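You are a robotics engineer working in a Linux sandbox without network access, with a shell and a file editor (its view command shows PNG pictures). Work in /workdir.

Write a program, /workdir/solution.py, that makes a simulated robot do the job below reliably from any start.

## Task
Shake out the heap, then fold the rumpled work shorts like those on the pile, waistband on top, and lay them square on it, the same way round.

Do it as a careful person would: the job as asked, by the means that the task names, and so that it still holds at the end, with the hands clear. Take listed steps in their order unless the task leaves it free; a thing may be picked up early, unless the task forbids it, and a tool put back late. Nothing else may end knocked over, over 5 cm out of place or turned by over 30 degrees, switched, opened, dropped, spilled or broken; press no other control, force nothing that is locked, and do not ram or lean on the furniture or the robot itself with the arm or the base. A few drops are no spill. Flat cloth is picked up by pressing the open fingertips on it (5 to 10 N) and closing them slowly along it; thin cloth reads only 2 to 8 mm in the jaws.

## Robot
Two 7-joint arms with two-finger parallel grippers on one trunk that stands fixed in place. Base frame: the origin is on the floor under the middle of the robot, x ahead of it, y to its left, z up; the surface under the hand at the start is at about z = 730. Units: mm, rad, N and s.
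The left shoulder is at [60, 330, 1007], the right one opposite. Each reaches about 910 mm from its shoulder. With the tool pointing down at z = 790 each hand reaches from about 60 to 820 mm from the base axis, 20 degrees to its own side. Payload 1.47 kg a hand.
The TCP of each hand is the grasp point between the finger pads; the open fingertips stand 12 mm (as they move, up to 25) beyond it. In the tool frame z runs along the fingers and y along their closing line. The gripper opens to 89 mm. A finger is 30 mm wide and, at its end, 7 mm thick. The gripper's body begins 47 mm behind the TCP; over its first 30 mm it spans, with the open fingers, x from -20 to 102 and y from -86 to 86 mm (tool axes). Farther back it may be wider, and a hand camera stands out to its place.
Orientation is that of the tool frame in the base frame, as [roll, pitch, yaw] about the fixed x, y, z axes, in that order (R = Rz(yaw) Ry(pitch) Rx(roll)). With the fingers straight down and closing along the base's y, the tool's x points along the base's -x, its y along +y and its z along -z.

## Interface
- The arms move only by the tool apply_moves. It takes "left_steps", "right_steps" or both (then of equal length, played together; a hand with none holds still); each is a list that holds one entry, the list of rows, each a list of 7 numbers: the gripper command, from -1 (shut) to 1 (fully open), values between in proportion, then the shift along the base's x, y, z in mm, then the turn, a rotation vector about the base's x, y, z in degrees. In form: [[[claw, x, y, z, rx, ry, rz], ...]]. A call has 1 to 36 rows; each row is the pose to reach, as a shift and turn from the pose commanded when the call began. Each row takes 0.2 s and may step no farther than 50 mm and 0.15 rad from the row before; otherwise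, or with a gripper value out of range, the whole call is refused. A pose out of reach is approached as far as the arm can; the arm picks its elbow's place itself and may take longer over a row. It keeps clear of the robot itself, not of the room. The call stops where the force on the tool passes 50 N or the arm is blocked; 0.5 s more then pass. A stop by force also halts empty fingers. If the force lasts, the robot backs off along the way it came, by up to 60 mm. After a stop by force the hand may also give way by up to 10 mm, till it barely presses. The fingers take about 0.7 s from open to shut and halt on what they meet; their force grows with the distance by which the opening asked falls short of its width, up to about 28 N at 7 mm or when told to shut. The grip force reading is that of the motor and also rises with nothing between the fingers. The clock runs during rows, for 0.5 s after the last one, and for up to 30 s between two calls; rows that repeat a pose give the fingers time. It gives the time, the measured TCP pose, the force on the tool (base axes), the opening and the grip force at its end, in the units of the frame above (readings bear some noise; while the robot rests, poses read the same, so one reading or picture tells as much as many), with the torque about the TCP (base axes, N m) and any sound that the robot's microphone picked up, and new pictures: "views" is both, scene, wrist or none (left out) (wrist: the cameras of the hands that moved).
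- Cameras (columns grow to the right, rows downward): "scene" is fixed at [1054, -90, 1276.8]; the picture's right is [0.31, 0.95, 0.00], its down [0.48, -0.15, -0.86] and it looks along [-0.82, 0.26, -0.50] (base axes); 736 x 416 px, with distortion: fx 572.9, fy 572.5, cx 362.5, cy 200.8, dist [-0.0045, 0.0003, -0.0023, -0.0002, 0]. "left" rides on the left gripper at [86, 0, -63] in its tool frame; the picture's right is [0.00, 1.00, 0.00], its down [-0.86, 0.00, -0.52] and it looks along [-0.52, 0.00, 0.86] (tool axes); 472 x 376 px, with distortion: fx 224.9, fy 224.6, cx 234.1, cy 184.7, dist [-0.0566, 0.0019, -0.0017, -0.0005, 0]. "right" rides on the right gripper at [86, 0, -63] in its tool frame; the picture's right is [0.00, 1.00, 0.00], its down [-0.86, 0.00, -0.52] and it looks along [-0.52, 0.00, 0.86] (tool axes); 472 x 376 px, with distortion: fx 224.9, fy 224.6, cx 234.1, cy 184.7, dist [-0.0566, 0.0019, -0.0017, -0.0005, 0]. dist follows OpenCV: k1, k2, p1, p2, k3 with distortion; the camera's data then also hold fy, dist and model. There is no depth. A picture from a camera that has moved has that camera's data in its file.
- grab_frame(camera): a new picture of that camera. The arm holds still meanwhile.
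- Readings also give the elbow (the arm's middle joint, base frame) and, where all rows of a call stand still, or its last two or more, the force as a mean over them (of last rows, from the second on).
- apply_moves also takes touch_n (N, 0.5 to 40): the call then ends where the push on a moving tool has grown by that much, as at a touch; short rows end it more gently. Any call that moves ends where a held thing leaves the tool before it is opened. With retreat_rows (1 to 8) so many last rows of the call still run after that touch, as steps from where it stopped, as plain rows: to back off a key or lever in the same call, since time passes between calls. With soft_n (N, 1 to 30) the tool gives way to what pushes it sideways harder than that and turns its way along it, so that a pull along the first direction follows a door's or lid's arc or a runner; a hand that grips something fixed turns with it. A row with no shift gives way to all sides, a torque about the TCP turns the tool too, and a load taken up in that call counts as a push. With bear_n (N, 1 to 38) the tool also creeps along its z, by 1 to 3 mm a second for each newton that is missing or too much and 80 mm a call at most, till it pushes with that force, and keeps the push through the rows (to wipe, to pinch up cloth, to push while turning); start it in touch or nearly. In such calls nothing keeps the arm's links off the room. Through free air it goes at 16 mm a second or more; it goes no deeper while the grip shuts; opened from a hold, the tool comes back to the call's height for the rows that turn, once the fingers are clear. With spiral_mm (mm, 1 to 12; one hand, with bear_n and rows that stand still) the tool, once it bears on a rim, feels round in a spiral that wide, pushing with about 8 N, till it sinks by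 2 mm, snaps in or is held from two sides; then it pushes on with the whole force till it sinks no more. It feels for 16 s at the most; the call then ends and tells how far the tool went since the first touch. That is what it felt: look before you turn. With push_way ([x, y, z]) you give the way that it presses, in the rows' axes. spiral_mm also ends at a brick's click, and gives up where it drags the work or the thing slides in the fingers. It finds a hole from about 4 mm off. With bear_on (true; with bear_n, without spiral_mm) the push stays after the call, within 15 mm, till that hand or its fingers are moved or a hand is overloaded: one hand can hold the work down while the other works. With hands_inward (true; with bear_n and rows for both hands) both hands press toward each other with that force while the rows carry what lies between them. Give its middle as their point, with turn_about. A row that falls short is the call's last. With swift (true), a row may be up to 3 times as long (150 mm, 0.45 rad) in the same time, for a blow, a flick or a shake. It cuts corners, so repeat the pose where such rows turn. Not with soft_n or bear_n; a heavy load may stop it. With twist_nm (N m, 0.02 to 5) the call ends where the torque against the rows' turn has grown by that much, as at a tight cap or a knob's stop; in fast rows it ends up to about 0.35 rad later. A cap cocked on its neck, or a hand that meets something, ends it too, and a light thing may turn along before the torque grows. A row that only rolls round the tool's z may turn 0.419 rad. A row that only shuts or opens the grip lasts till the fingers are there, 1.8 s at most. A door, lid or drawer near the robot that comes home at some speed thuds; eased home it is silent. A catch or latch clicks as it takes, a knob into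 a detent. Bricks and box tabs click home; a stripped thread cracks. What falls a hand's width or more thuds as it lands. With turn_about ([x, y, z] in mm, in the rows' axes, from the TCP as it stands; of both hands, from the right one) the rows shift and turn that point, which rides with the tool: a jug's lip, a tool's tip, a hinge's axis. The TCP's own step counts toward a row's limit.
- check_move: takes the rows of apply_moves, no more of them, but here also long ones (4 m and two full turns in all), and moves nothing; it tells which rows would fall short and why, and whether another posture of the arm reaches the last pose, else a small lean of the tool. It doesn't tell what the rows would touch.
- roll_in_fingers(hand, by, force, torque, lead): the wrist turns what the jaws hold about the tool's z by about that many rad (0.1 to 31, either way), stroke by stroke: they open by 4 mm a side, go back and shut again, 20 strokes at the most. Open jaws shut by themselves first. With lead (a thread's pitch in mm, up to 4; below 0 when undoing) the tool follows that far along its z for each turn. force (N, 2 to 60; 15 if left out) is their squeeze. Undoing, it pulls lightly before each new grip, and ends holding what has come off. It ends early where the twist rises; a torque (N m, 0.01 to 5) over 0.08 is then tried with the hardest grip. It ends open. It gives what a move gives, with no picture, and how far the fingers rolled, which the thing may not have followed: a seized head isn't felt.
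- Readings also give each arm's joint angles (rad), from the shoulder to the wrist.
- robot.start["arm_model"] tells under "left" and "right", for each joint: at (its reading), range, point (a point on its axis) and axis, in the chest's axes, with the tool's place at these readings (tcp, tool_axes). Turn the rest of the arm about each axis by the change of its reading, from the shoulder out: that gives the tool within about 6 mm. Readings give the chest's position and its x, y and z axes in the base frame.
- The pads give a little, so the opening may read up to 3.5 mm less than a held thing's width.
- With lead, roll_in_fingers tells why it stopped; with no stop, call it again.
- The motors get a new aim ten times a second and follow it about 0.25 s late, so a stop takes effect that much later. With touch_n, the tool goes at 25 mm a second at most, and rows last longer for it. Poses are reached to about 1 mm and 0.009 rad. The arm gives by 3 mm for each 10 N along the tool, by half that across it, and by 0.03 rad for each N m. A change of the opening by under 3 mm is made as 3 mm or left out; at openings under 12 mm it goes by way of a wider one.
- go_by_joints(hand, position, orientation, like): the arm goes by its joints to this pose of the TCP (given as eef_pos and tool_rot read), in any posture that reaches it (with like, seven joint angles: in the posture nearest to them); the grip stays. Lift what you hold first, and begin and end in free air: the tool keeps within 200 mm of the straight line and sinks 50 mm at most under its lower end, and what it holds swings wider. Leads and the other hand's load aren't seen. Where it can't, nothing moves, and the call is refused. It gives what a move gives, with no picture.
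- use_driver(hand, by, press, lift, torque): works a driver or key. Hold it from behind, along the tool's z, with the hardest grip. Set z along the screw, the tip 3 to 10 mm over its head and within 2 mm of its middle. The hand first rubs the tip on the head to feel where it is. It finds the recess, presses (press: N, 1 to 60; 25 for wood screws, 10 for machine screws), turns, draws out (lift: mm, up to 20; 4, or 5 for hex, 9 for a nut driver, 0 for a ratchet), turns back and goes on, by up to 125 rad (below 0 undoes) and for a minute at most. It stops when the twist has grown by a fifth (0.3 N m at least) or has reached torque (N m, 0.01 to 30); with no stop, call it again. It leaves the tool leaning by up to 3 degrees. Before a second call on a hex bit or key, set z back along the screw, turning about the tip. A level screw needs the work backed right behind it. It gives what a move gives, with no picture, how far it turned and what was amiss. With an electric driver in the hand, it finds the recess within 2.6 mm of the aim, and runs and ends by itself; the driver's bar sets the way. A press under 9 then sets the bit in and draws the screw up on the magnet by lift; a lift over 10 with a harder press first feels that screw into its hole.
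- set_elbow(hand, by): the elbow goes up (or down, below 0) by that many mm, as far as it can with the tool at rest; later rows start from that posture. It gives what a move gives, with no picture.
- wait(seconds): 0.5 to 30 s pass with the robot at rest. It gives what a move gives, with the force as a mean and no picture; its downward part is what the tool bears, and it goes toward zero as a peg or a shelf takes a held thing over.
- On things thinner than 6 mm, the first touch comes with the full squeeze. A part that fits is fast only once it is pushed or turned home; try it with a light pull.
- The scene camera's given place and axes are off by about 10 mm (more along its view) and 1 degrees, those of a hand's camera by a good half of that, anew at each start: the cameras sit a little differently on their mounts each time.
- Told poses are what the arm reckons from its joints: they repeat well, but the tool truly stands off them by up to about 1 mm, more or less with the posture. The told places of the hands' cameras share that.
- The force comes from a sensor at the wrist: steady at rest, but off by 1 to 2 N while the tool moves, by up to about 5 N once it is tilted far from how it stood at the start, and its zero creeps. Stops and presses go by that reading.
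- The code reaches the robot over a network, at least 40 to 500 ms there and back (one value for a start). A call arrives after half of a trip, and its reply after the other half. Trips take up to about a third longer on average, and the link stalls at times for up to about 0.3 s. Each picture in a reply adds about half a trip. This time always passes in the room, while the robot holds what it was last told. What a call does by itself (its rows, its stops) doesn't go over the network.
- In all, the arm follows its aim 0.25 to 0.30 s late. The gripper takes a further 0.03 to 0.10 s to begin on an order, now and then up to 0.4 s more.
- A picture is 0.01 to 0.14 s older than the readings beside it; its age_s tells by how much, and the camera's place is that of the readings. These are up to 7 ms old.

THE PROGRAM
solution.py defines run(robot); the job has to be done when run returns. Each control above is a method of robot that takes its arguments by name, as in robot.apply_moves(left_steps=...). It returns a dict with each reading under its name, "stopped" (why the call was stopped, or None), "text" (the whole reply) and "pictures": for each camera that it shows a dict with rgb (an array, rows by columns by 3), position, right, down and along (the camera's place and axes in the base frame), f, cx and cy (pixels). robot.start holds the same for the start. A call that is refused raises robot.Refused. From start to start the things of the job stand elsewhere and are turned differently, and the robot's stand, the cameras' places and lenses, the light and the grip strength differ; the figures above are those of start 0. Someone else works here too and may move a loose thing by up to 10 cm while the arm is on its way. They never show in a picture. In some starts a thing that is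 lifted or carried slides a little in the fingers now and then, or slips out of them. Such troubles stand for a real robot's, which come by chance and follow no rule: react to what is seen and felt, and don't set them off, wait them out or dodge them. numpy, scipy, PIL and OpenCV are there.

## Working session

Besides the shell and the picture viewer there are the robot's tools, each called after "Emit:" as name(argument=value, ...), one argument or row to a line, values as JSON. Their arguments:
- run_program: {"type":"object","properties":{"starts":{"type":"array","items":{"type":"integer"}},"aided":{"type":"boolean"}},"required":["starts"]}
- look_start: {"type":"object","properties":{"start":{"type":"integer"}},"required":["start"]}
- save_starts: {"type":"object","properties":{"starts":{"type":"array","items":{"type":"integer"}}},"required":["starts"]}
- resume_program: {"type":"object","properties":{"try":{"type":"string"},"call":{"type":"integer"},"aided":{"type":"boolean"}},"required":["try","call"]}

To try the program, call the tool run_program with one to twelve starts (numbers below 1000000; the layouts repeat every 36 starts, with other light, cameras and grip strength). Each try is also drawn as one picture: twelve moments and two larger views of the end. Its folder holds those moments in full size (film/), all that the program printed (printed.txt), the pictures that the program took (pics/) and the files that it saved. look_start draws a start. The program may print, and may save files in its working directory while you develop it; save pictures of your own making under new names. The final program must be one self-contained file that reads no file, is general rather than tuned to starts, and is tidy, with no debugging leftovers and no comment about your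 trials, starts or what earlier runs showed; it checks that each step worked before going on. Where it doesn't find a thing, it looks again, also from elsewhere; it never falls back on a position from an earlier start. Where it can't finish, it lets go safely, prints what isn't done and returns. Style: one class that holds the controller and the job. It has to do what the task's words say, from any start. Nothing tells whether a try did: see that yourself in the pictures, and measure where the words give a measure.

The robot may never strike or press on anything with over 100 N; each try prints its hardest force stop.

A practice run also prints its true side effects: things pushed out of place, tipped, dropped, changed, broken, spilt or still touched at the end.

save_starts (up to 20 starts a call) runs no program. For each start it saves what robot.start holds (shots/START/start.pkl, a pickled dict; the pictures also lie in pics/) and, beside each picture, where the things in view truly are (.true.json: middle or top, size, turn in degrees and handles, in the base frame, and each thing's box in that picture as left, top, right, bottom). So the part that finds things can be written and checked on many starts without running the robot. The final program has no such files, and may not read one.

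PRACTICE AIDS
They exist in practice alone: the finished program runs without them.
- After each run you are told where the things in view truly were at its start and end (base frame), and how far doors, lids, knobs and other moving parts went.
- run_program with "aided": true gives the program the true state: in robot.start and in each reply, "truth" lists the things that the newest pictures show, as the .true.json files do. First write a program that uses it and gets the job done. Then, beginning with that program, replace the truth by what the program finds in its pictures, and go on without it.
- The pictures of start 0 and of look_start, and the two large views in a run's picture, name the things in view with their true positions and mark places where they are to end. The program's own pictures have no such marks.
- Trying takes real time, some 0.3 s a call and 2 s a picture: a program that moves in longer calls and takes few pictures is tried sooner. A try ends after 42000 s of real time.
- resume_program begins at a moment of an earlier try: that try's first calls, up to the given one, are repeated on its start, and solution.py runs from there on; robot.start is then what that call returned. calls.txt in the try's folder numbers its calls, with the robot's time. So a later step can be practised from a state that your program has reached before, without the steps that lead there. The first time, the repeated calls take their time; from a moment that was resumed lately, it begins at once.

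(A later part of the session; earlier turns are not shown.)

```bash
cd /workdir; sed -n 1,480p core.py
```

```text
"""Shakes out a heap of shorts, folds them like those on the pile and lays them on it."""
import cv2
import numpy as np
from scipy import ndimage
from scipy.optimize import least_squares
from scipy.spatial.transform import Rotation

HANDS = ("left", "right")
SIDES = (("left", 1), ("right", -1))
CRAMPED = {"left": 240.0, "right": 340.0}     # least mm from shoulder to wrist; nearer, the elbow swings out
DOWN = np.diag([1.0, -1.0, -1.0])
CELL = 2.0                                    # mm per cell of the map of the table
MAP_X, MAP_Y = np.arange(140, 1020, CELL), np.arange(-260, 1000, CELL)
GRID = np.stack(np.meshgrid(MAP_X, MAP_Y, indexing="ij"), -1)
OPEN, SHUT = 1.0, -1.0
TABLE_NEAR = 225.0
BOARD_HALF, BOARD_TOP, PILE_TOP = 180.0, 12.0, 44.0
HOLD_AT, HOLD_WIDTH = 254.0, 268.0            # mm from the waist's edge to the grips at the cross fold; width there
OVERHANG = 27.0                               # mm that the side seams must stand over the table's edge there
LAY_OVERHANG, SLANT = 18.0, -7.0              # the spread shorts lie aslant, with their side seam along that edge
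NEAR_SPOT = np.array([450.0, 425.0, -12.0])   # where both hands reach the pile
INSET = 26.0                                  # mm from the centre fold to the left hand's grip
TAB_WAY, TAB_SHORT = 157.0, 1.0               # the hem corner's pinch: its direction, and mm that it is laid short
ROUNDS, PATIENCE = 40, 1300.0                 # most steps, and most seconds, to spend on the shorts
# Outlines in mm. HALF and FLAT: x from the waist's edge (0) to the hems, y from the centre line.
HALF = np.array([(0, 0), (0, 187), (-40, 193), (-70, 207), (-150, 238), (-254, 265), (-350, 287), (-425, 295),
                 (-473, 294), (-467, 42), (-330, 23), (-290, 15), (-283, 0)], float) * [1, -1]
FLAT = np.vstack([HALF[1:], HALF[-2:0:-1] * [1, -1]])
# PACKET: from the middle of folded shorts, x toward the waistband and y toward the centre fold.
PACKET = np.array([(135, 153), (133, -35), (93, -37), (64, -53), (64, -129), (52, -131), (52, -146), (-25, -142),
                   (-105, -129), (-133, -116), (-133, 153)], float)


class Unfinished(Exception):
    """The job can't be finished."""


class Slipped(Exception):
    """The cloth has left a hand that carried it."""


def unit(v):
    v = np.asarray(v, float)
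    return v / max(np.linalg.norm(v), 1e-9)


def heading(v):
    return float(np.degrees(np.arctan2(v[1], v[0])))


def toward(angle):
    return np.array([np.cos(np.radians(angle)), np.sin(np.radians(angle))])


def wrap(angle, period=360.0):
    return (angle + period / 2) % period - period / 2


def cells(points):
    """Row and column in the map of points on the table."""
    return (np.asarray(points, float)[..., :2] - GRID[0, 0]) / CELL


def fill(polygon):
    mask = np.zeros(GRID.shape[:2], np.uint8)
    cv2.fillPoly(mask, [np.round(cells(polygon)[:, ::-1] * 16).astype(np.int32)], 1, shift=4)
    return mask > 0


def outline(mask):
    rims = cv2.findContours(mask.astype(np.uint8), cv2.RETR_EXTERNAL, cv2.CHAIN_APPROX_NONE)[0]
    return max(rims, key=len)[:, 0, ::-1] * CELL + GRID[0, 0]


def placed(points, place):
    """Points of an outline on the table; place is [x, y, turn in degrees]."""
    c, s = toward(place[2])
    return np.asarray(points, float) @ [[c, s], [-s, c]] + place[:2]


def spaced(polygon, step):
    polygon = np.vstack([polygon, polygon[:1]])
    way = np.r_[0, np.cumsum(np.linalg.norm(np.diff(polygon, axis=0), axis=1))]
    return np.column_stack([np.interp(np.arange(0, way[-1], step), way, c) for c in polygon.T])


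def distance_to(mask):
    """A function that gives how far points lie outside a silhouette (below 0 inside)."""
    field = (ndimage.distance_transform_edt(~mask) - ndimage.distance_transform_edt(mask)) * CELL
    field -= np.sign(field) * CELL / 2
    return lambda points: ndimage.map_coordinates(field, cells(np.atleast_2d(points)).T, order=1, mode="nearest")


def fit(shape, mask, turns, edge=-np.inf):
    """Lays an outline on a silhouette; returns its place and how far its points on the table lie outside."""
    points, distance, middle = spaced(shape, 10), distance_to(mask), GRID[mask].mean(0)
    tries = []
    for turn in turns:
        place = np.r_[middle - placed(points.mean(0), [0, 0, turn]), turn]
        for _ in range(3):
            kept = points[placed(points, place)[:, 1] > edge + 12]
            result = least_squares(lambda p: distance(placed(kept, p)), place,
                                   loss="cauchy", f_scale=5, x_scale=[1, 1, 0.25])
            place = result.x
        tries.append(result)
    best = min(tries, key=lambda result: result.cost)
    return best.x, best.fun


def smooth_rim(mask, step=4.0):
    """Evenly spaced points counter-clockwise round a silhouette."""
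    rim = ndimage.gaussian_filter1d(outline(mask), 1.5, axis=0, mode="wrap")
    if cv2.contourArea(rim.astype(np.float32), True) < 0:
        rim = rim[::-1]
    return spaced(rim, step)


def bends(rim, reach=7):
    """How sharply a rim turns at each point (degrees, convex above 0), and the way out there."""
    before, after = rim - np.roll(rim, reach, 0), np.roll(rim, -reach, 0) - rim
    first = np.degrees(np.arctan2(before[:, 1], before[:, 0]))
    turn = wrap(np.degrees(np.arctan2(after[:, 1], after[:, 0])) - first)
    return turn, toward(first + turn / 2 - 90).T


def way_through(mask, a, b):
    """The length of the shortest way between two points that stays in a silhouette, with one bend at the most."""
    distance = distance_to(mask)
    via = np.vstack([a, smooth_rim(mask, 10)])
    parts = np.linspace(0, 1, 30)[:, None, None]
    ways = np.concatenate([end + (via - end) * parts for end in (a, b)])
    outside = distance(ways.reshape(-1, 2)).reshape(-1, len(via)).max(0)
    lengths = np.linalg.norm(via - a, axis=1) + np.linalg.norm(via - b, axis=1)
    return lengths[np.argmin(lengths + 10 * np.maximum(outside, 8))]


class ShortsFolder:
    def __init__(self, robot):
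        self.robot = robot
        self.reading = robot.start
        self.model = robot.start["arm_model"]
        self.shoulder = {h: np.add(self.model[h]["point"][0], robot.start["chest position"]) for h in HANDS}
        self.table = 730.0
        self.edge = None
        self.mount = {h: np.zeros(6) for h in HANDS}
        self.pose = {h: np.r_[self.measured(h), OPEN] for h in HANDS}
        self.pile = None
        self.pile_shape = PACKET
        self.home = None
        self.pictures = []
        self.holding = set()
        self.released = []
        self.history = []

    # ---- Motion. A pose is [x, y, z, yaw, lean x, lean y, grip], its angles in degrees. ----

    @staticmethod
    def rotation(pose):
        lean = Rotation.from_rotvec([-pose[5], pose[4], 0], degrees=True).inv()
        return (lean * Rotation.from_euler("z", pose[3], degrees=True)).as_matrix() @ DOWN

    def measured(self, hand):
        place = np.array(self.reading[hand + "_eef_pos"], float)
        axes = Rotation.from_euler("xyz", self.reading[hand + "_tool_rot"]).as_matrix()
        lean = unit(axes[:2, 2]) * np.degrees(np.arccos(np.clip(-axes[2, 2], -1, 1)))
        upright = self.rotation(np.r_[place, 0, lean]).T @ axes
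        roll = np.degrees(self.reading[hand + "_joint angles"][6]) * (1 if hand == "left" else -1)
        guess = heading(place - self.shoulder[hand]) + roll
        return np.r_[place, guess + wrap(-heading(upright[:, 0]) - guess), lean]

    def wrist_of(self, hand, pose):
        along = self.rotation(pose)[:, 2]
        out = unit(np.r_[(pose[:3] - self.shoulder[hand])[:2], 0])
        return pose[:3] - 247 * along - 76 * unit(np.cross(np.cross(out, [0, 0, 1]), along))

    def stretch_of(self, hand, pose):
        return np.linalg.norm(self.wrist_of(hand, pose) - self.shoulder[hand])

    def clearance(self, poses):
        """The least gap between the two arms, each taken as a chain of balls."""
        balls = []
        for hand, pose in poses.items():
            shoulder, wrist, axes = self.shoulder[hand], self.wrist_of(hand, pose), self.rotation(pose)
            span, way = min(np.linalg.norm(wrist - shoulder), 648), unit(wrist - shoulder)
            ahead = (298 ** 2 - 351 ** 2 + span ** 2) / (2 * span)
            elbow = shoulder + ahead * way + np.sqrt(298 ** 2 - ahead ** 2) * unit([0, 0, 1] - way[2] * way)
            chain = np.vstack([np.linspace(a, b, 6) for a, b in (
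                (shoulder, elbow), (elbow, wrist), (pose[:3] - 247 * axes[:, 2], pose[:3] - 120 * axes[:, 2]))])
            hand_balls = pose[:3] + np.array([(0, 45, -65), (0, -45, -65), (100, 0, -75)]) @ axes.T
            balls.append((np.vstack([chain, hand_balls]), np.r_[np.full(len(chain), 50), 38, 38, 38]))
        (a, size_a), (b, size_b) = balls
        return (np.linalg.norm(a[:, None] - b, axis=2) - size_a[:, None] - size_b).min()

    def at(self, hand, place, yaw=None, grip=None, way=None):
        """A pose that leans (along way, else along the arm) no more than the arm needs to reach it with ease."""
        now = self.pose[hand]
        pose = np.r_[place, now[3] if yaw is None else yaw, 0, 0, now[6] if grip is None else grip]
        out = unit((pose[:3] - self.shoulder[hand])[:2]) if way is None else way
        options = []
        for lean in np.arange(-30, 1, 2.0) if self.stretch_of(hand, pose) < CRAMPED[hand] else np.arange(0, 92, 2.0):
            pose[4:6] = lean * out
            span = self.stretch_of(hand, pose)
            options.append((max(span - 615, 0) + max(CRAMPED[hand] - span, 0) + 0.3 * abs(lean), lean))
        pose[4:6] = min(options)[1] * out
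        return pose

    def play(self, rows, **options):
        """Plays rows {hand: pose} in one call. Returns False if the call was stopped."""
        steps = {}
        for hand in rows[0]:
            start, back = self.pose[hand], self.rotation(self.pose[hand]).T
            steps[hand + "_steps"] = [[
                [float(np.clip(pose[6], -1, 1)), *(pose[:3] - start[:3]).tolist(),
                 *Rotation.from_matrix(self.rotation(pose) @ back).as_rotvec(degrees=True).tolist()]
                for pose in (row[hand] for row in rows)]]
        self.reading = self.robot.apply_moves(**steps, **options)
        stopped, text = self.reading["stopped"], self.reading["text"]
        for hand, pose in rows[-1].items():
            self.pose[hand], real = pose.copy(), self.measured(hand)
            if stopped or "out of reach" in text or "bear_n" in options or np.linalg.norm(real[:3] - pose[:3]) > 8:
                self.pose[hand][:6] = real
        if "right" in rows[0] and self.reading["right_elbow"][1] < -440:
            self.reading = dict(self.robot.set_elbow(hand="right", by=300), pictures=self.reading.get("pictures"))
        self.holding = {h for h in self.holding if self.pose[h][6] == SHUT}
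        lost = {h for h in self.holding if not self.holds(h) or f"({h} hand): the held thing left" in text}
        if lost:
            self.holding -= lost
            raise Slipped
        return not stopped

    def move(self, *legs, step=48.0, views="none", **options):
        """Goes through legs {hand: pose, "rows": least number of rows} on straight lines."""
        turn = 25.0 if options.get("swift") else 8.0
        now, rows = {h: self.pose[h] for h in HANDS if any(h in leg for leg in legs)}, []
        for leg in legs:
            change = {h: leg.get(h, now[h]) - now[h] for h in now}
            count = max(max(np.linalg.norm(d[:3]) / step, (abs(d[3]) + np.linalg.norm(d[4:6])) / turn)
                        for d in change.values())
            count = max(int(np.ceil(count - 1e-6)), leg.get("rows", 1))
            rows += [{h: now[h] + change[h] * (i + 1) / count for h in now} for i in range(count - 1)]
            now = {h: leg.get(h, now[h]) for h in now}
            rows.append(now)
        if len(rows) <= 36:
            return self.play(rows, views=views, **options)
        return self.play(rows[:36], views="none", **options) and self.move(*rows[36:], step=step, views=views, **options)

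    def shifted(self, hand, by=(0, 0, 0), grip=None):
        pose = self.pose[hand].copy()
        pose[:3] += by
        if grip is not None:
            pose[6] = grip
        return pose

    def rest_pose(self, hand):
        return self.at(hand, [480, 480, 1100] if hand == "left" else [480, -260, 1050], 0, OPEN)

    def straighten(self, hand):
        """Brings the elbow into the upright plane of the arm."""
        pose = self.pose[hand]
        side = 1 if hand == "left" else -1
        bearing = heading(pose[:3] - self.shoulder[hand])
        like = list(self.reading[hand + "_joint angles"])
        if abs(like[2]) < 0.35:
            return
        like[0], like[2], like[4] = -side * np.radians(bearing), 0.0, 0.0
        like[6] = side * np.radians(pose[3] - bearing)
        try:
            self.reading = self.robot.go_by_joints(
                hand=hand, position=pose[:3].tolist(), like=[float(q) for q in like],
                orientation=Rotation.from_matrix(self.rotation(pose)).as_euler("xyz").tolist())
        except self.robot.Refused:
            return
        self.pose[hand][:6] = self.measured(hand)

    def rest(self):
        self.move({h: self.rest_pose(h) for h in HANDS})
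        for hand in HANDS:
            self.straighten(hand)

    # ---- Cameras ----

    def eye(self, place, yaw=0.0, lean=(25, 0)):
        """The pose that puts the hand's camera at this place."""
        pose = np.r_[place, yaw, lean, OPEN]
        pose[:3] -= self.rotation(pose) @ [86, 0, -63]
        return pose

    def look(self, **poses):
        self.move(poses, {"rows": 2}, views="wrist")
        pictures = self.reading.get("pictures") or {}
        return {h: dict(pictures[h] if h in pictures else self.robot.grab_frame(camera=h)["pictures"][h], hand=h)
                for h in poses}

    def frame(self, picture, mount=None):
        """The camera's true place and axes."""
        mount = self.mount[picture["hand"]] if mount is None else mount
        axes = np.column_stack([picture["right"], picture["down"], picture["along"]])
        return picture["position"] + axes @ mount[:3], axes @ Rotation.from_rotvec(mount[3:] / 1000).as_matrix()

    def project(self, picture, points):
        place, axes = self.frame(picture)
        local = (points - place) @ axes
        x, y = np.moveaxis(local[..., :2] / np.maximum(local[..., 2:], 1), -1, 0)
        k1, k2, p1, p2, k3 = picture["dist"]
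        r2 = np.minimum(x * x + y * y, 4)
        gain = 1 + r2 * (k1 + r2 * (k2 + r2 * k3))
        u = picture["f"] * (x * gain + 2 * p1 * x * y + p2 * (r2 + 2 * x * x)) + picture["cx"]
        v = picture["fy"] * (y * gain + p1 * (r2 + 2 * y * y) + 2 * p2 * x * y) + picture["cy"]
        return u.astype(np.float32), v.astype(np.float32)

    @staticmethod
    def clear_of_fingers(picture):
        height, width = picture["rgb"].shape[:2]
        mask = np.zeros((height, width), np.uint8)
        mask[2:int(0.53 * height), 2:-2] = 255
        mask[2:int(0.86 * height), int(0.39 * width):int(0.61 * width)] = 255
        return mask

    def calibrate(self, pictures):
        """Finds how a camera sits on its mount from features seen in several of its pictures.

        Returns the places of those features."""
        sift, found = cv2.SIFT_create(contrastThreshold=0.008), []
        for pic in pictures:
            grey = cv2.createCLAHE(2.0, (4, 4)).apply(cv2.cvtColor(pic["rgb"], cv2.COLOR_RGB2GRAY))
            keys, marks = sift.detectAndCompute(grey, self.clear_of_fingers(pic))
            if len(keys) < 2:
                return np.zeros((0, 3))
            lens = np.array([[pic["f"], 0, pic["cx"]], [0, pic["fy"], pic["cy"]], [0, 0, 1]])
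            flat = cv2.undistortPoints(np.array([[k.pt] for k in keys]), lens, np.array(pic["dist"], float))
            found.append((np.c_[flat[:, 0], np.ones(len(keys))], marks))
        pairs = np.array([(i, j, *found[i][0][a.queryIdx], *found[j][0][a.trainIdx])
                          for i in range(len(found)) for j in range(i)
                          for a, b in cv2.BFMatcher().knnMatch(found[i][1], found[j][1], k=2)
                          if a.distance < 0.8 * b.distance])
        if len(pairs) < 20:
            return np.zeros((0, 3))

        def cross(mount, pairs):
            places, axes = map(np.array, zip(*(self.frame(pic, mount) for pic in pictures)))
            i, j = pairs[:, :2].astype(int).T
            a, b = np.einsum("nij,nj->ni", axes[i], pairs[:, 2:5]), np.einsum("nij,nj->ni", axes[j], pairs[:, 5:])
            normal, base = np.cross(a, b), places[j] - places[i]
            size = (normal ** 2).sum(1) + 1e-12
            far_a, far_b = ((np.cross(base, d) * normal).sum(1) / size for d in (b, a))
            miss = (base * normal).sum(1) / np.sqrt(size) / np.hypot(far_a, far_b) * pictures[0]["f"]
            return miss, places[i] + a * far_a[:, None], np.minimum(far_a, far_b)

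        mount = np.zeros(6)
        for limit in (12, 3, 1.2):
            miss, points, far = cross(mount, pairs)
            good = (abs(miss) < limit) & (far > 150) & (points[:, 2] > -100)
            mount = least_squares(lambda m: np.r_[cross(m, pairs[good])[0], m / 20], mount,
                                  loss="cauchy", f_scale=limit / 3).x
        self.mount[pictures[0]["hand"]] = mount
        return cross(mount, pairs[good])[1]

    def top_view(self, picture, height):
        """The picture's colours on a level plane over the map, and where it shows them."""
        u, v = self.project(picture, np.dstack([GRID, np.full(GRID.shape[:2], height)]))
        colour = cv2.remap(picture["rgb"].astype(np.float32), u, v, cv2.INTER_LINEAR)
        return colour, cv2.remap(self.clear_of_fingers(picture), u, v, cv2.INTER_NEAREST) > 0

    @staticmethod
    def blueness(colour):
        return np.log((colour[..., 2] + 6) / (colour[..., 0] + 6))

    def cloth_map(self, pictures, height, skip_pile=True):
        """The cells in which every picture that shows them shows cloth."""
        least = np.full(GRID.shape[:2], np.inf)
        for pic in pictures:
            colour, shown = self.top_view(pic, height)
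            if skip_pile:
                place = self.frame(pic)[0]
                rim = placed(PACKET, self.pile)
                shadow = np.vstack([place[:2] + (rim - place[:2]) * (place[2] - height) / (place[2] - z)
                                    for z in (self.table + 10, self.table + 48)])
                hull = cv2.convexHull(shadow.astype(np.float32))[:, 0]
                shown &= ~ndimage.binary_dilation(fill(hull), iterations=3)
            value = self.blueness(cv2.GaussianBlur(colour, (0, 0), 0.8)) - self.blue_level(pic)
            least = np.where(shown, np.minimum(least, value), least)
        return ndimage.binary_opening(np.isfinite(least) & (least > 0), iterations=2)

    def blue_level(self, picture):
        """The blueness that parts the cloth from the wood in this picture."""
        colour, shown = self.top_view(picture, self.table)
        values = self.blueness(colour)[shown & (GRID[..., 0] > 240) & (GRID[..., 1] > -60)]
        wood, cloth = np.percentile(values, [10, 99])
        for _ in range(3):
            middle = (wood + cloth) / 2
            wood, cloth = np.median(values[values <= middle]), np.median(values[values >= middle])
        return wood + max(0.6 * (cloth - wood), 0.4)

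    @staticmethod
    def blobs(mask, least=4000):
        labels, count = ndimage.label(mask)
        parts = [labels == i + 1 for i in range(count)]
        parts = [ndimage.binary_fill_holes(p) for p in parts if p.sum() * CELL ** 2 > least]
        return sorted(parts, key=np.sum, reverse=True)

    def get_bearings(self):
        """Calibrates both hand cameras and finds the table's height and the pile."""
        self.move({h: self.at(h, [self.pose[h][0], 400 if h == "left" else -180, 1080]) for h in HANDS})
        self.rest()
        views = [self.look(left=self.eye(*a), right=self.eye(*b)) for a, b in (
            (([560, 620, 1180], 0, (25, 0)), ([560, -20, 1180], 20, (18, 15))),
            (([540, 640, 1100], 60, (20, 5)), ([540, -20, 1100], 80, (10, 25))),
            (([620, 440, 1150], -60, (10, -10)), ([580, -20, 1130], -30, (12, 5))),
            (([700, 520, 1100], 0, (0, 5)), ([680, -80, 1100], 20, (-5, 20))),
            (([580, 380, 1200], -10, (35, 5)), ([580, -150, 1150], 30, (25, 30))))]
        points = np.vstack([self.calibrate([v[h] for v in views]) for h in HANDS])
        near = points[(points[:, 0] > 260) & (points[:, 1] > -50) & (abs(points[:, 2] - self.table) < 25), 2]
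        if len(near) >= 5:
            likeliest = max(near, key=lambda z: (abs(near - z) < 3).sum())
            self.table = float(np.median(near[abs(near - likeliest) < 4]))
        self.rest()
        self.find_pile()
        self.home = self.pile.copy()

    def view_pile(self, height):
        """The silhouettes of the pile and of other cloth in view; it is looked for near, then farther off."""
        middle = np.array([540.0, 620.0]) if self.pile is None else self.pile[:2]
        for shift in ((0, 0), (0, 120), (0, -120)):
            self.pictures = [self.look(left=self.eye([*(middle + shift + aside), self.table + 450], 0, lean))["left"]
                             for aside, lean in (((0, 40), (22, 0)), ((110, -60), (8, 10)))]
            parts = self.blobs(self.cloth_map(self.pictures, self.table + height, skip_pile=False), 30000)
            if parts:
                return sorted(parts, key=lambda part: -GRID[part][:, 1].mean())
        raise Unfinished("the pile is not to be seen")

    def find_pile(self):
        """Finds where the pile lies and how it is turned, unless its outline is unclear."""
        mask = self.view_pile(PILE_TOP + (-6 if self.pile_shape is PACKET else 14))[0]
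        place, misfit = fit(self.pile_shape, mask, range(-45, 46, 15))
        if self.pile is None or np.percentile(abs(misfit), 75) < 7:
            self.pile = place

    def floor(self, point):
        """The height of what lies under the cloth at this point: table, board or pile."""
        u, v = placed(point - self.pile[:2], [0, 0, -self.pile[2]])
        if abs(u) < 160 and abs(v) < 180:
            return self.table + PILE_TOP
        return self.table + (BOARD_TOP if max(abs(u - 4), abs(v - 5)) < BOARD_HALF + 20 else 0)

    def free_width(self):
        """How far to the left the table is free of the board."""
        return placed(np.array([(1, -1), (-1, -1)]) * BOARD_HALF + (4, 5), self.pile)[:, 1].min()

    def find_edge(self):
        """The y of the table's right edge, as the sharpest line along x that all pictures agree on."""
        xs, ys = np.arange(260, 800, 6.0), np.arange(-180, 20, 1.0)
        points, scores = np.stack(np.broadcast_arrays(xs[:, None], ys, self.table), -1), []
        for pic in self.pictures:
            u, v = self.project(pic, points)
            colour = np.log(cv2.remap(pic["rgb"].astype(np.float32), u, v, cv2.INTER_LINEAR) + 8)
            shown = cv2.remap(self.clear_of_fingers(pic), u, v, cv2.INTER_NEAREST).all(1)
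            change = np.linalg.norm(ndimage.gaussian_filter1d(colour, 1.5, axis=1, order=1), axis=2)
            scores.append(np.median(change[shown], 0))
        return ys[np.argmax(np.min(scores, 0))]

    def survey(self):
        """Looks at the free part of the table from above. Returns the shorts' silhouette, or None."""
        self.move({h: self.at(h, np.r_[self.pose[h][:2], max(self.pose[h][2], self.table + 150)]) for h in HANDS})
        self.move({"right": self.rest_pose("right")})
        self.straighten("right")
        for views in ((([620, 180, 1230], (22, -5)), ([420, 180, 1230], (10, -5))),
                      (([720, 80, 1180], (30, -10)), ([520, 420, 1230], (15, 0)))):
            self.pictures = [self.look(left=self.eye(place, 0, lean))["left"] for place, lean in views]
            self.straighten("left")
            if self.edge is None:
                self.edge = self.find_edge()
            parts = self.blobs(self.cloth_map(self.pictures, self.table + 6), 12000)
            if parts:
                return parts[0]
        return None

    def feel_table(self, mask):
        """Touches a bare spot of the table to learn its height."""
        spots = np.array([(x, y) for x in (320, 520, 700) for y in (40, 180, 320)], float)
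        spot = spots[np.argmax(distance_to(mask)(spots))]
```

```bash
cd /workdir; sed -n 480,850p core.py
```

```text
        spot = spots[np.argmax(distance_to(mask)(spots))]
        low, high = (self.stance("left", spot, 0, 0, self.table + height, turns=[0])[0] for height in (-15, 25))
        self.move({"left": self.at("left", high[:3] + (0, 0, 150), 0, SHUT)}, {"left": high})
        if not self.move({"left": low}, step=2.5, touch_n=4):
            self.table = self.pose["left"][2] + 24 * self.rotation(self.pose["left"])[2, 2]
        self.move({"left": self.shifted("left", (0, 0, 170))})

    def trace_seam(self, start, along, inward, length, height):
        """Follows the thin dark line under the waistband, whose upper edge sets out from start.

        Returns how clear it is and its points."""
        steps, depths = np.arange(0, length, 4.0), np.arange(-20, 104, 2.0)
        points = start + steps[:, None, None] * along + depths[:, None] * inward
        dark = np.zeros((len(steps), len(depths) - 6))
        for pic in self.pictures:
            u, v = self.project(pic, np.dstack([points, np.full(points.shape[:2], height)]))
            shade = cv2.remap(np.log(pic["rgb"].mean(2) + 5).astype(np.float32), u, v, cv2.INTER_CUBIC)
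            shown = cv2.remap(self.clear_of_fingers(pic), u, v, cv2.INTER_NEAREST)[:, 3:-3] > 0
            line = np.minimum(shade[:, :-6], shade[:, 6:]) - shade[:, 3:-3] - 0.5 * abs(shade[:, :-6] - shade[:, 6:])
            dark = np.maximum(dark, shown * ndimage.median_filter(ndimage.maximum_filter1d(line, 2, axis=1), (5, 1)))
        score = np.clip(dark / 0.035, 0, 2) - 1
        score[0] -= 1e3 * (abs(depths[3:-3] - 42) > 14)
        for row, last in zip(score[1:], score):
            row += np.maximum(last, ndimage.maximum_filter1d(last, 3) - 1)
        end, depth = np.unravel_index(np.argmax(score), score.shape)
        seam = []
        for step in range(end, -1, -1):
            if seam:
                depth = np.argmax(score[step] - np.abs(np.arange(score.shape[1]) - depth) ** 10.0)
            seam.insert(0, points[step, depth + 3])
        return score.max(), np.array(seam)

    @staticmethod
    def tips(rim):
        """Indices of a rim's convex corners."""
        turn = bends(rim)[0]
        return np.flatnonzero((turn > 30) & (turn == ndimage.maximum_filter1d(turn, 13, mode="wrap")))

    def waistband(self, mask):
        """The waistband's upper edge, from a corner on as far as it shows: (points, way inward, whether whole)."""
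        rim, distance = smooth_rim(mask), distance_to(mask)
        tips, options = self.tips(rim), [(18, None, None, False)]
        for tip in tips:
            for side in (1, -1):
                run = rim[(tip + side * np.arange(8, 38)) % len(rim)]
                along = unit(run[-1] - run[0])
                inward = side * np.array([-along[1], along[0]])
                if abs((run - run[0]) @ inward).max() > 12:
                    continue
                start = run.mean(0) + ((rim[tip] - run.mean(0)) @ along) * along
                score, seam = self.trace_seam(start, along, inward, 440, self.table + 8)
                if 45 < len(seam) < 105 and abs(distance(seam[14:36]) + 47).max() < 22:
                    edge = seam - 42 * inward
                    edge[0] = rim[tip]
                    last = min(rim[tips], key=lambda point: np.linalg.norm(point - edge[-1]))
                    whole = 335 < np.linalg.norm(last - edge[0]) < 410 and abs((last - edge[-1]) @ inward) < 32 \
                        and np.linalg.norm(last - edge[-1]) < 90
                    if whole:
                        edge[-1] = last
                    options.append((score + 20 * whole, edge, inward, whole))
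        return max(options, key=lambda option: option[0])[1:]

    # ---- Handling cloth ----

    def can_pinch(self, point, *fingers):
        """Whether a point lies on the table, with the open fingers (offsets from it) clear of the pile."""
        return point[0] > TABLE_NEAR + 20 and point[1] > self.edge + 20 \
            and all(self.floor(point + finger) < self.table + 20 for finger in (0, *fingers))

    def tipped(self, tip, yaw, lean=(0, 0), grip=SHUT):
        """The pose that has the middle of the fingertips at this place."""
        pose = np.r_[tip, yaw, lean, grip]
        pose[:3] -= (12 if grip == OPEN else 24) * self.rotation(pose)[:, 2]
        return pose

    def stance(self, hand, point, yaw, slack=60, height=None, grip=SHUT, turns=range(-3, 4), least_lean=-20):
        """A pose with both fingertips level on a point, as near the yaw or its opposite as the arm can; its cost."""
        bearing = heading(point - self.shoulder[hand][:2])
        height = self.floor(point) if height is None else height
        options = [(1e4, None)]
        for off in np.arange(-slack, slack + 1, 7.5):
            for turn in yaw + off + 180 * np.array(turns):
                for lean in np.arange(least_lean, 46, 5.0) if abs(turn - bearing) < 150 else ():
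                    pose = self.tipped([*point, height + 12 * abs(toward(lean)[1])], turn, lean * toward(turn), grip)
                    span = self.stretch_of(hand, pose)
                    if span < 640:
                        options.append((0.5 * abs(off) + 0.6 * abs(lean) + 0.05 * abs(turn - bearing)
                                        + max(span - 625, 0) + 0.5 * max(CRAMPED[hand] - span, 0), pose))
        return min(options, key=lambda option: option[0])[::-1]

    def closing_way(self, pose, out):
        """The level direction of the closing line, on the side of out; zero where it runs across that."""
        way = self.rotation(pose)[:2, 1]
        share = 0 if out is None else way @ out
        return np.r_[way * np.sign(share) * (abs(share) > 0.5), 0]

    def pinch(self, poses, outs=None, opening=60.0, clear=100.0, press=7.0):
        """Presses the open fingers on the cloth, shuts them and lifts a little. Returns True if all hands hold it.

        With ways out of the cloth, the inner finger stays at the pose and the outer one comes to it."""
        slide = {h: self.closing_way(p, outs and outs[h]) * opening / 2 for h, p in poses.items()}

        def over(height):
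            return {h: np.r_[p[:3] + slide[h] + (0, 0, height), p[3:6], opening / 44.5 - 1] for h, p in poses.items()}
        high = {h: self.at(h, p[:3] + [0, 0, 60], p[3], p[6]) for h, p in over(clear).items()}
        self.move(high, over(clear))
        idle = self.pushes(poses)
        press += max(idle.mean(), 0)
        if self.move(over(12)):
            for _ in range(4):
                self.move({h: self.shifted(h) for h in poses}, {"rows": 3}, bear_n=press)
                if (self.pushes(poses) - idle).min() > 2.5:
                    break
            shut = {h: self.shifted(h, -slide[h], SHUT) for h in poses}
            for _ in range(2):
                if self.move(dict(shut, rows=5), {"rows": 2}, bear_n=press):
                    break
            self.move({h: self.shifted(h, (0, 0, 25)) for h in poses})
            if self.holds(*poses):
                self.holding = set(poses)
                return True
        self.let_go(poses)
        return False

    def pushes(self, hands):
        """The force that each hand reads against its fingertips."""
        return np.array([-self.rotation(self.pose[h])[:, 2] @ self.reading[h + "_wrist_force"] for h in hands])

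    def holds(self, *hands):
        return all(self.pose[h][6] == SHUT and self.reading[h + "_width"] > 0.8 for h in hands)

    def let_go(self, hands):
        """Opens the fingers, draws them back and lifts the hands clear."""
        self.holding -= set(hands)
        self.released = [self.pose[h][:2] for h in hands]
        back = {h: self.shifted(h, -60 * self.rotation(self.pose[h])[:, 2], 0.0) for h in hands}
        self.move(dict({h: self.shifted(h, grip=0.0) for h in hands}, rows=2), {"rows": 1})
        self.move(back, {h: self.at(h, np.r_[p[:2], max(p[2], self.table + 200)], grip=0.0) for h, p in back.items()})

    def smooth_out(self, outs, opening=45.0, press=3.0):
        """Lets go at the table, the outer finger of each hand stroking the pinched edge out of its pleat."""
        slide = {h: self.closing_way(self.pose[h], out) * opening / 2 for h, out in outs.items()}
        press += max(self.pushes(outs).mean(), 0)
        self.move({h: self.shifted(h) for h in outs}, {"rows": 1}, bear_n=press)
        self.move(dict({h: self.shifted(h, slide[h], opening / 44.5 - 1) for h in outs}, rows=4), {"rows": 1},
                  bear_n=press)
        self.released = [self.pose[h][:2] for h in outs]
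        self.move({h: self.shifted(h, (0, 0, 8)) for h in outs}, {"rows": 2},
                  {h: self.shifted(h, (0, 0, 50)) for h in outs})

    def shake(self, hands, size=110):
        """Shakes what the hands hold up and down and to and fro."""
        legs = [{h: self.shifted(h, size * np.array(by)) for h in hands}
                for by in ((0, 0, -1), (0, 0, 0), (0, 0, -1), (0, 0, 0), (0.55, 0, -0.2), (-0.3, 0, 0), (0, 0, 0))]
        self.move(*legs, {"rows": 2}, step=140, swift=True)

    def carry(self, *stations, step=48.0, way=None, **options):
        """Moves through stations {hand: (place, yaw)}, leaning the hands on the way as their reach asks."""
        now = {h: self.pose[h][:4] for h in stations[0]}
        legs = []
        for station in stations:
            goal = {h: np.r_[place, now[h][3] if yaw is None else yaw] for h, (place, yaw) in station.items()}
            count = int(np.ceil(max(np.linalg.norm((goal[h] - now[h])[:3]) for h in now) / (2.9 * step) + 1e-6))
            for i in range(count):
                between = {h: now[h] + (goal[h] - now[h]) * (i + 1) / count for h in now}
                legs.append({h: self.at(h, p[:3], p[3], way=way) for h, p in between.items()})
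            now = goal
        return self.move(*legs, step=step, **options)

    # ---- The board under the pile ----

    def plan_push(self, way, length, turn, aside, mask):
        """Poses of the left hand for a push at aside mm from an edge's middle, or None if it can't be made."""
        start = np.r_[placed([4, 5], self.pile), self.pile[2] + way]

        def station(part, gap=0.0):
            angle = turn * part
            middle = start[:2] + length * part * np.sinc(angle / 360) * toward(start[2] + angle / 2)
            return placed([-BOARD_HALF - 14 - gap, aside], [*middle, start[2] + angle]), start[2] + angle

        stations = [station(0, 24)] + [station(part) for part in np.linspace(0, 1, int(length / 60) + 2)]
        stations.append(station(1, 12))
        point, angle = stations[0]
        if mask is not None and distance_to(mask)(placed([(0, -50), (0, 50)], [*point, angle])).min() < 28:
            return None
        plans = [[self.stance("left", point, angle, 0, self.table + 4, OPEN, [k], -20 if k % 2 else 20)
                  for point, angle in stations] for k in range(-3, 3)]
        poses, costs = zip(*min(plans, key=lambda plan: sum(cost for _, cost in plan)))
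        return poses if sum(costs) < 1e4 else None

    def push_board(self, way, length, turn, mask):
        """Slides the board along one of its axes with the open left fingers, turning it on the way."""
        lever = -135 ** 2 * np.radians(1) / length        # mm off the middle for each degree of turn
        for aside in sorted(np.arange(-130, 131, 20.0), key=lambda aside: abs(aside - lever * turn)):
            forced = (aside - np.clip(aside - lever * turn, -30, 30)) / lever
            part = min(1, 14 / max(abs(forced - turn), 1))
            poses = self.plan_push(way, length * part, forced * part, aside, mask)
            if poses:
                break
        else:
            return False
        for back in (0, 22):
            start = poses[0] - np.r_[back * toward(self.pile[2] + way), np.zeros(5)]
            high, low = (start + [0, 0, height, 0, 0, 0, 0] for height in (130, 48))
            self.move({"left": self.at("left", high[:3] + [0, 0, 60], high[3], OPEN)}, {"left": high}, {"left": low})
            if self.move({"left": start}, touch_n=5) or self.pose["left"][2] < start[2] + 5:
                if self.move(*({"left": pose} for pose in poses[1:]), step=20):
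                    self.pile += part * np.r_[length * toward(self.pile[2] + way + forced * part / 2), forced]
                break
        self.move({"left": self.shifted("left", (0, 0, 130))})
        self.find_pile()
        return True

    def move_board(self, goal, tolerance, mask=None):
        """Slides the board till the pile lies at goal [x, y, turn]."""
        for _ in range(8):
            turn = goal[2] - self.pile[2]
            u, v = placed(goal[:2] - self.pile[:2], [0, 0, -self.pile[2] - turn / 2])
            if max(abs(u), abs(v)) < tolerance and abs(turn) < tolerance / 2.5:
                return True
            pushes = [(90 if v > 0 else -90, abs(v)), (0 if u > 0 else 180, abs(u))]
            pushes = [push for push in pushes if push[1] > tolerance] or [max(pushes, key=lambda push: push[1])]
            for way, length in pushes:
                share = turn * length / sum(push[1] for push in pushes)
                if self.push_board(way, max(length, abs(share) / 0.37), share, mask):
                    break
            else:
                return False
        return False

    def check_pile(self):
        """Looks whether someone has moved the pile; the place where it belongs then moves with it."""
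        before = self.pile
        self.find_pile()
        if np.linalg.norm((self.pile - before)[:2]) > 35:
            self.home += self.pile - before

    def has_room(self):
        return self.free_width() > self.edge + 545

    def make_room(self, mask=None):
        """Slides the board to the left if the spread shorts would reach it. Returns True if it pushed."""
        rim = spaced(placed(PACKET, self.pile), 10)
        if self.has_room() or mask is not None and distance_to(mask)(rim).min() < 30:
            return False
        length = max(self.edge + 775 - self.pile[1], 30)
        return self.push_board(90, length, np.clip(-self.pile[2], -0.3 * length, 0.3 * length), mask)

    # ---- Shaking out ----

    def tip_grips(self, mask):
        """Places to pinch at the silhouette's corners: (point, direction out of the cloth, sharpness)."""
        rim = smooth_rim(mask)
        turn, out = bends(rim)
        grips = []
        for index in self.tips(rim):
            for inset in (22, 35, 50, 70):
                point, across = rim[index] - inset * out[index], 30 * toward(heading(out[index]) + 90)
                if self.can_pinch(point, across, -across):
                    grips.append((point, heading(out[index]), turn[index]))
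                    break
        return grips

    def hang_by_one(self, mask):
        """Lifts the shorts by the corner that hung lowest, shakes them and draws them out over the table."""
        origin = self.released[0] if len(self.released) == 1 else GRID[mask].mean(0)
        options = [(1e3, None)]
        for point, out, sharpness in self.tip_grips(mask):
            pose, cost = self.stance("left", point, out)
            options.append((cost - np.linalg.norm(point - origin) - 0.2 * sharpness, pose))
        pose = min(options, key=lambda option: option[0])[1]
        if pose is None:
            inner = GRID[ndimage.binary_erosion(mask, iterations=12)]
            if len(inner):
                pose = self.stance("left", inner[np.argmin(np.linalg.norm(inner - (480, 180), axis=1))], 0, 90)[0]
        if pose is None:
            raise Unfinished("the shorts lie out of reach")
        if self.pinch({"left": pose}, opening=70, clear=140):
            self.shake_and_draw_out()

    def shake_and_draw_out(self):
        """Shakes what the left hand holds and draws it out over the table."""
        side = np.clip(self.free_width() - 110, 110, 420)
        self.carry({"left": ([*self.pose["left"][:2], self.pose["left"][2] + 180], None)},
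                   {"left": ([600, min(side, 200), self.table + 670], 0)})
        self.shake(["left"])
        self.carry({"left": ([800, side, self.table + 600], None)}, {"left": ([760, side - 30, self.table + 430], None)},
                   {"left": ([310, 50, self.table + 50], None)})
        self.let_go(["left"])

    def put_down(self):
        """Clears the empty hands away and lays what a hand still holds on the free part of the table."""
        empty = [h for h in HANDS if h not in self.holding]
        try:
            if empty:
                self.let_go(empty)
                self.move({h: self.rest_pose(h) for h in empty})
            self.released = []
            if len(self.holding) == 2:
                self.lay_toward_robot(np.linalg.norm((self.pose["left"] - self.pose["right"])[:2]))
            for hand in list(self.holding):
                rise = np.r_[self.pose[hand][:2], max(self.pose[hand][2], self.table + 400)]
                self.carry({hand: (rise, None)}, *({hand: ([x, 90, self.table + height], 20)}
                                                   for x, height in ((620, 560), (760, 440), (480, 60))))
                self.let_go([hand])
        except Slipped:
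            self.put_down()

    def plan_pair(self, points, yaws):
        """Plans a pinch at two points, the left hand's first: (cost, poses, swing that brings them abreast)."""
        swing = wrap(90 - heading(points[0] - points[1]))
        poses, cost = {}, 0.5 * abs(swing)
        for hand, point, yaw in zip(HANDS, points, yaws):
            poses[hand], price = self.stance(hand, point, wrap(yaw, 180))
            cost += price
        if cost < 1e3 and abs(swing) < 125 and self.clearance(poses) > 15:
            return cost, poses, swing
        return np.inf, None, None

    def lift_pair(self, poses, swing, widest, yaws=None):
        """Brings two pinched places up abreast, draws the cloth between them taut and shakes it. Returns the gap."""
        swung = {h: np.clip(poses[h][3] + swing, -110, 135) for h in HANDS}
        yaws = swung if yaws is None else {h: np.clip(swung[h] + wrap(yaws[h] - swung[h], 180), -135, 135) for h in HANDS}
        first = np.linalg.norm((poses["left"] - poses["right"])[:2])
        gap, middle = min(first - 10, widest), (poses["left"] + poses["right"])[:2] / 2
        stations = []
        for part in (0.0, 0.33, 0.67, 1.0):
            half = toward(90 - swing * (1 - part)) * (first - 10 + (gap - first + 10) * part) / 2
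            centre = middle + (np.array([560, 180]) - middle) * part
            stations.append({h: ([*(centre + side * half), self.table + 170 + 430 * part],
                                 poses[h][3] + (yaws[h] - poses[h][3]) * part) for h, side in SIDES})
        self.carry(*stations)
        if gap < widest - 5:
            self.move({h: self.shifted(h, [0, side * (widest - gap) / 2, 0]) for h, side in SIDES}, touch_n=2.5)
            self.move({h: self.shifted(h, [0, -3 * side, 0]) for h, side in SIDES})
        self.shake(HANDS)
        return self.pose["left"][1] - self.pose["right"][1]

    def abreast(self, x, y, height, gap):
        return {h: ([x, y + side * gap / 2, self.table + height], None) for h, side in SIDES}

    def lay_toward_robot(self, gap):
        """Draws what hangs from both hands over the table, so that its lower end lies far from the robot."""
        room = min(self.free_width(), self.edge + 600) - self.edge
        y = self.edge + room / 2 + 10
        far = min(y + 60, 60 + gap / 2)
        self.carry(*(self.abreast(*station) for station in (
            (790, far, 565, gap), (808, far, 505, gap), (765, far, 415, gap), (650, (y + far) / 2, 378, gap),
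            (300, y, 45, min(gap, room - 70)))))
        self.let_go(HANDS)

    def lay_flat(self, gap, outs, aside):
        """Draws shorts that hang by the waist over the table: hems near, the right seam just over its edge."""
        middle = self.edge + HOLD_WIDTH - LAY_OVERHANG - 5 + aside
        yaws = {h: np.clip(self.pose[h][3] + SLANT, -135, 135) for h in HANDS}

        def corners(x):
            y = middle + (x - 483) * np.tan(np.radians(SLANT))
            return {h: (x, y) + side * gap / 2 * toward(90 + SLANT) for h, side in SIDES}
        self.carry(*({h: ([*point, self.table + height], yaws[h]) for h, point in corners(x).items()}
                     for x, height in ((215, 560), (220, 425), (380, 395), (690, 75))))
        self.touch_down(corners(712), {h: toward(heading(out) + SLANT) for h, out in outs.items()})

    def touch_down(self, points, outs):
        """Brings the pinched corners down to these points and lets go of them."""
        self.holding = set()
        poses = {h: self.stance(h, points[h], self.pose[h][3], 45, self.table + 6, turns=[0])[0] for h in HANDS}
        if all(pose is not None for pose in poses.values()) and self.move(poses, step=25):
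            self.smooth_out(outs)
        else:
            self.let_go(HANDS)
```

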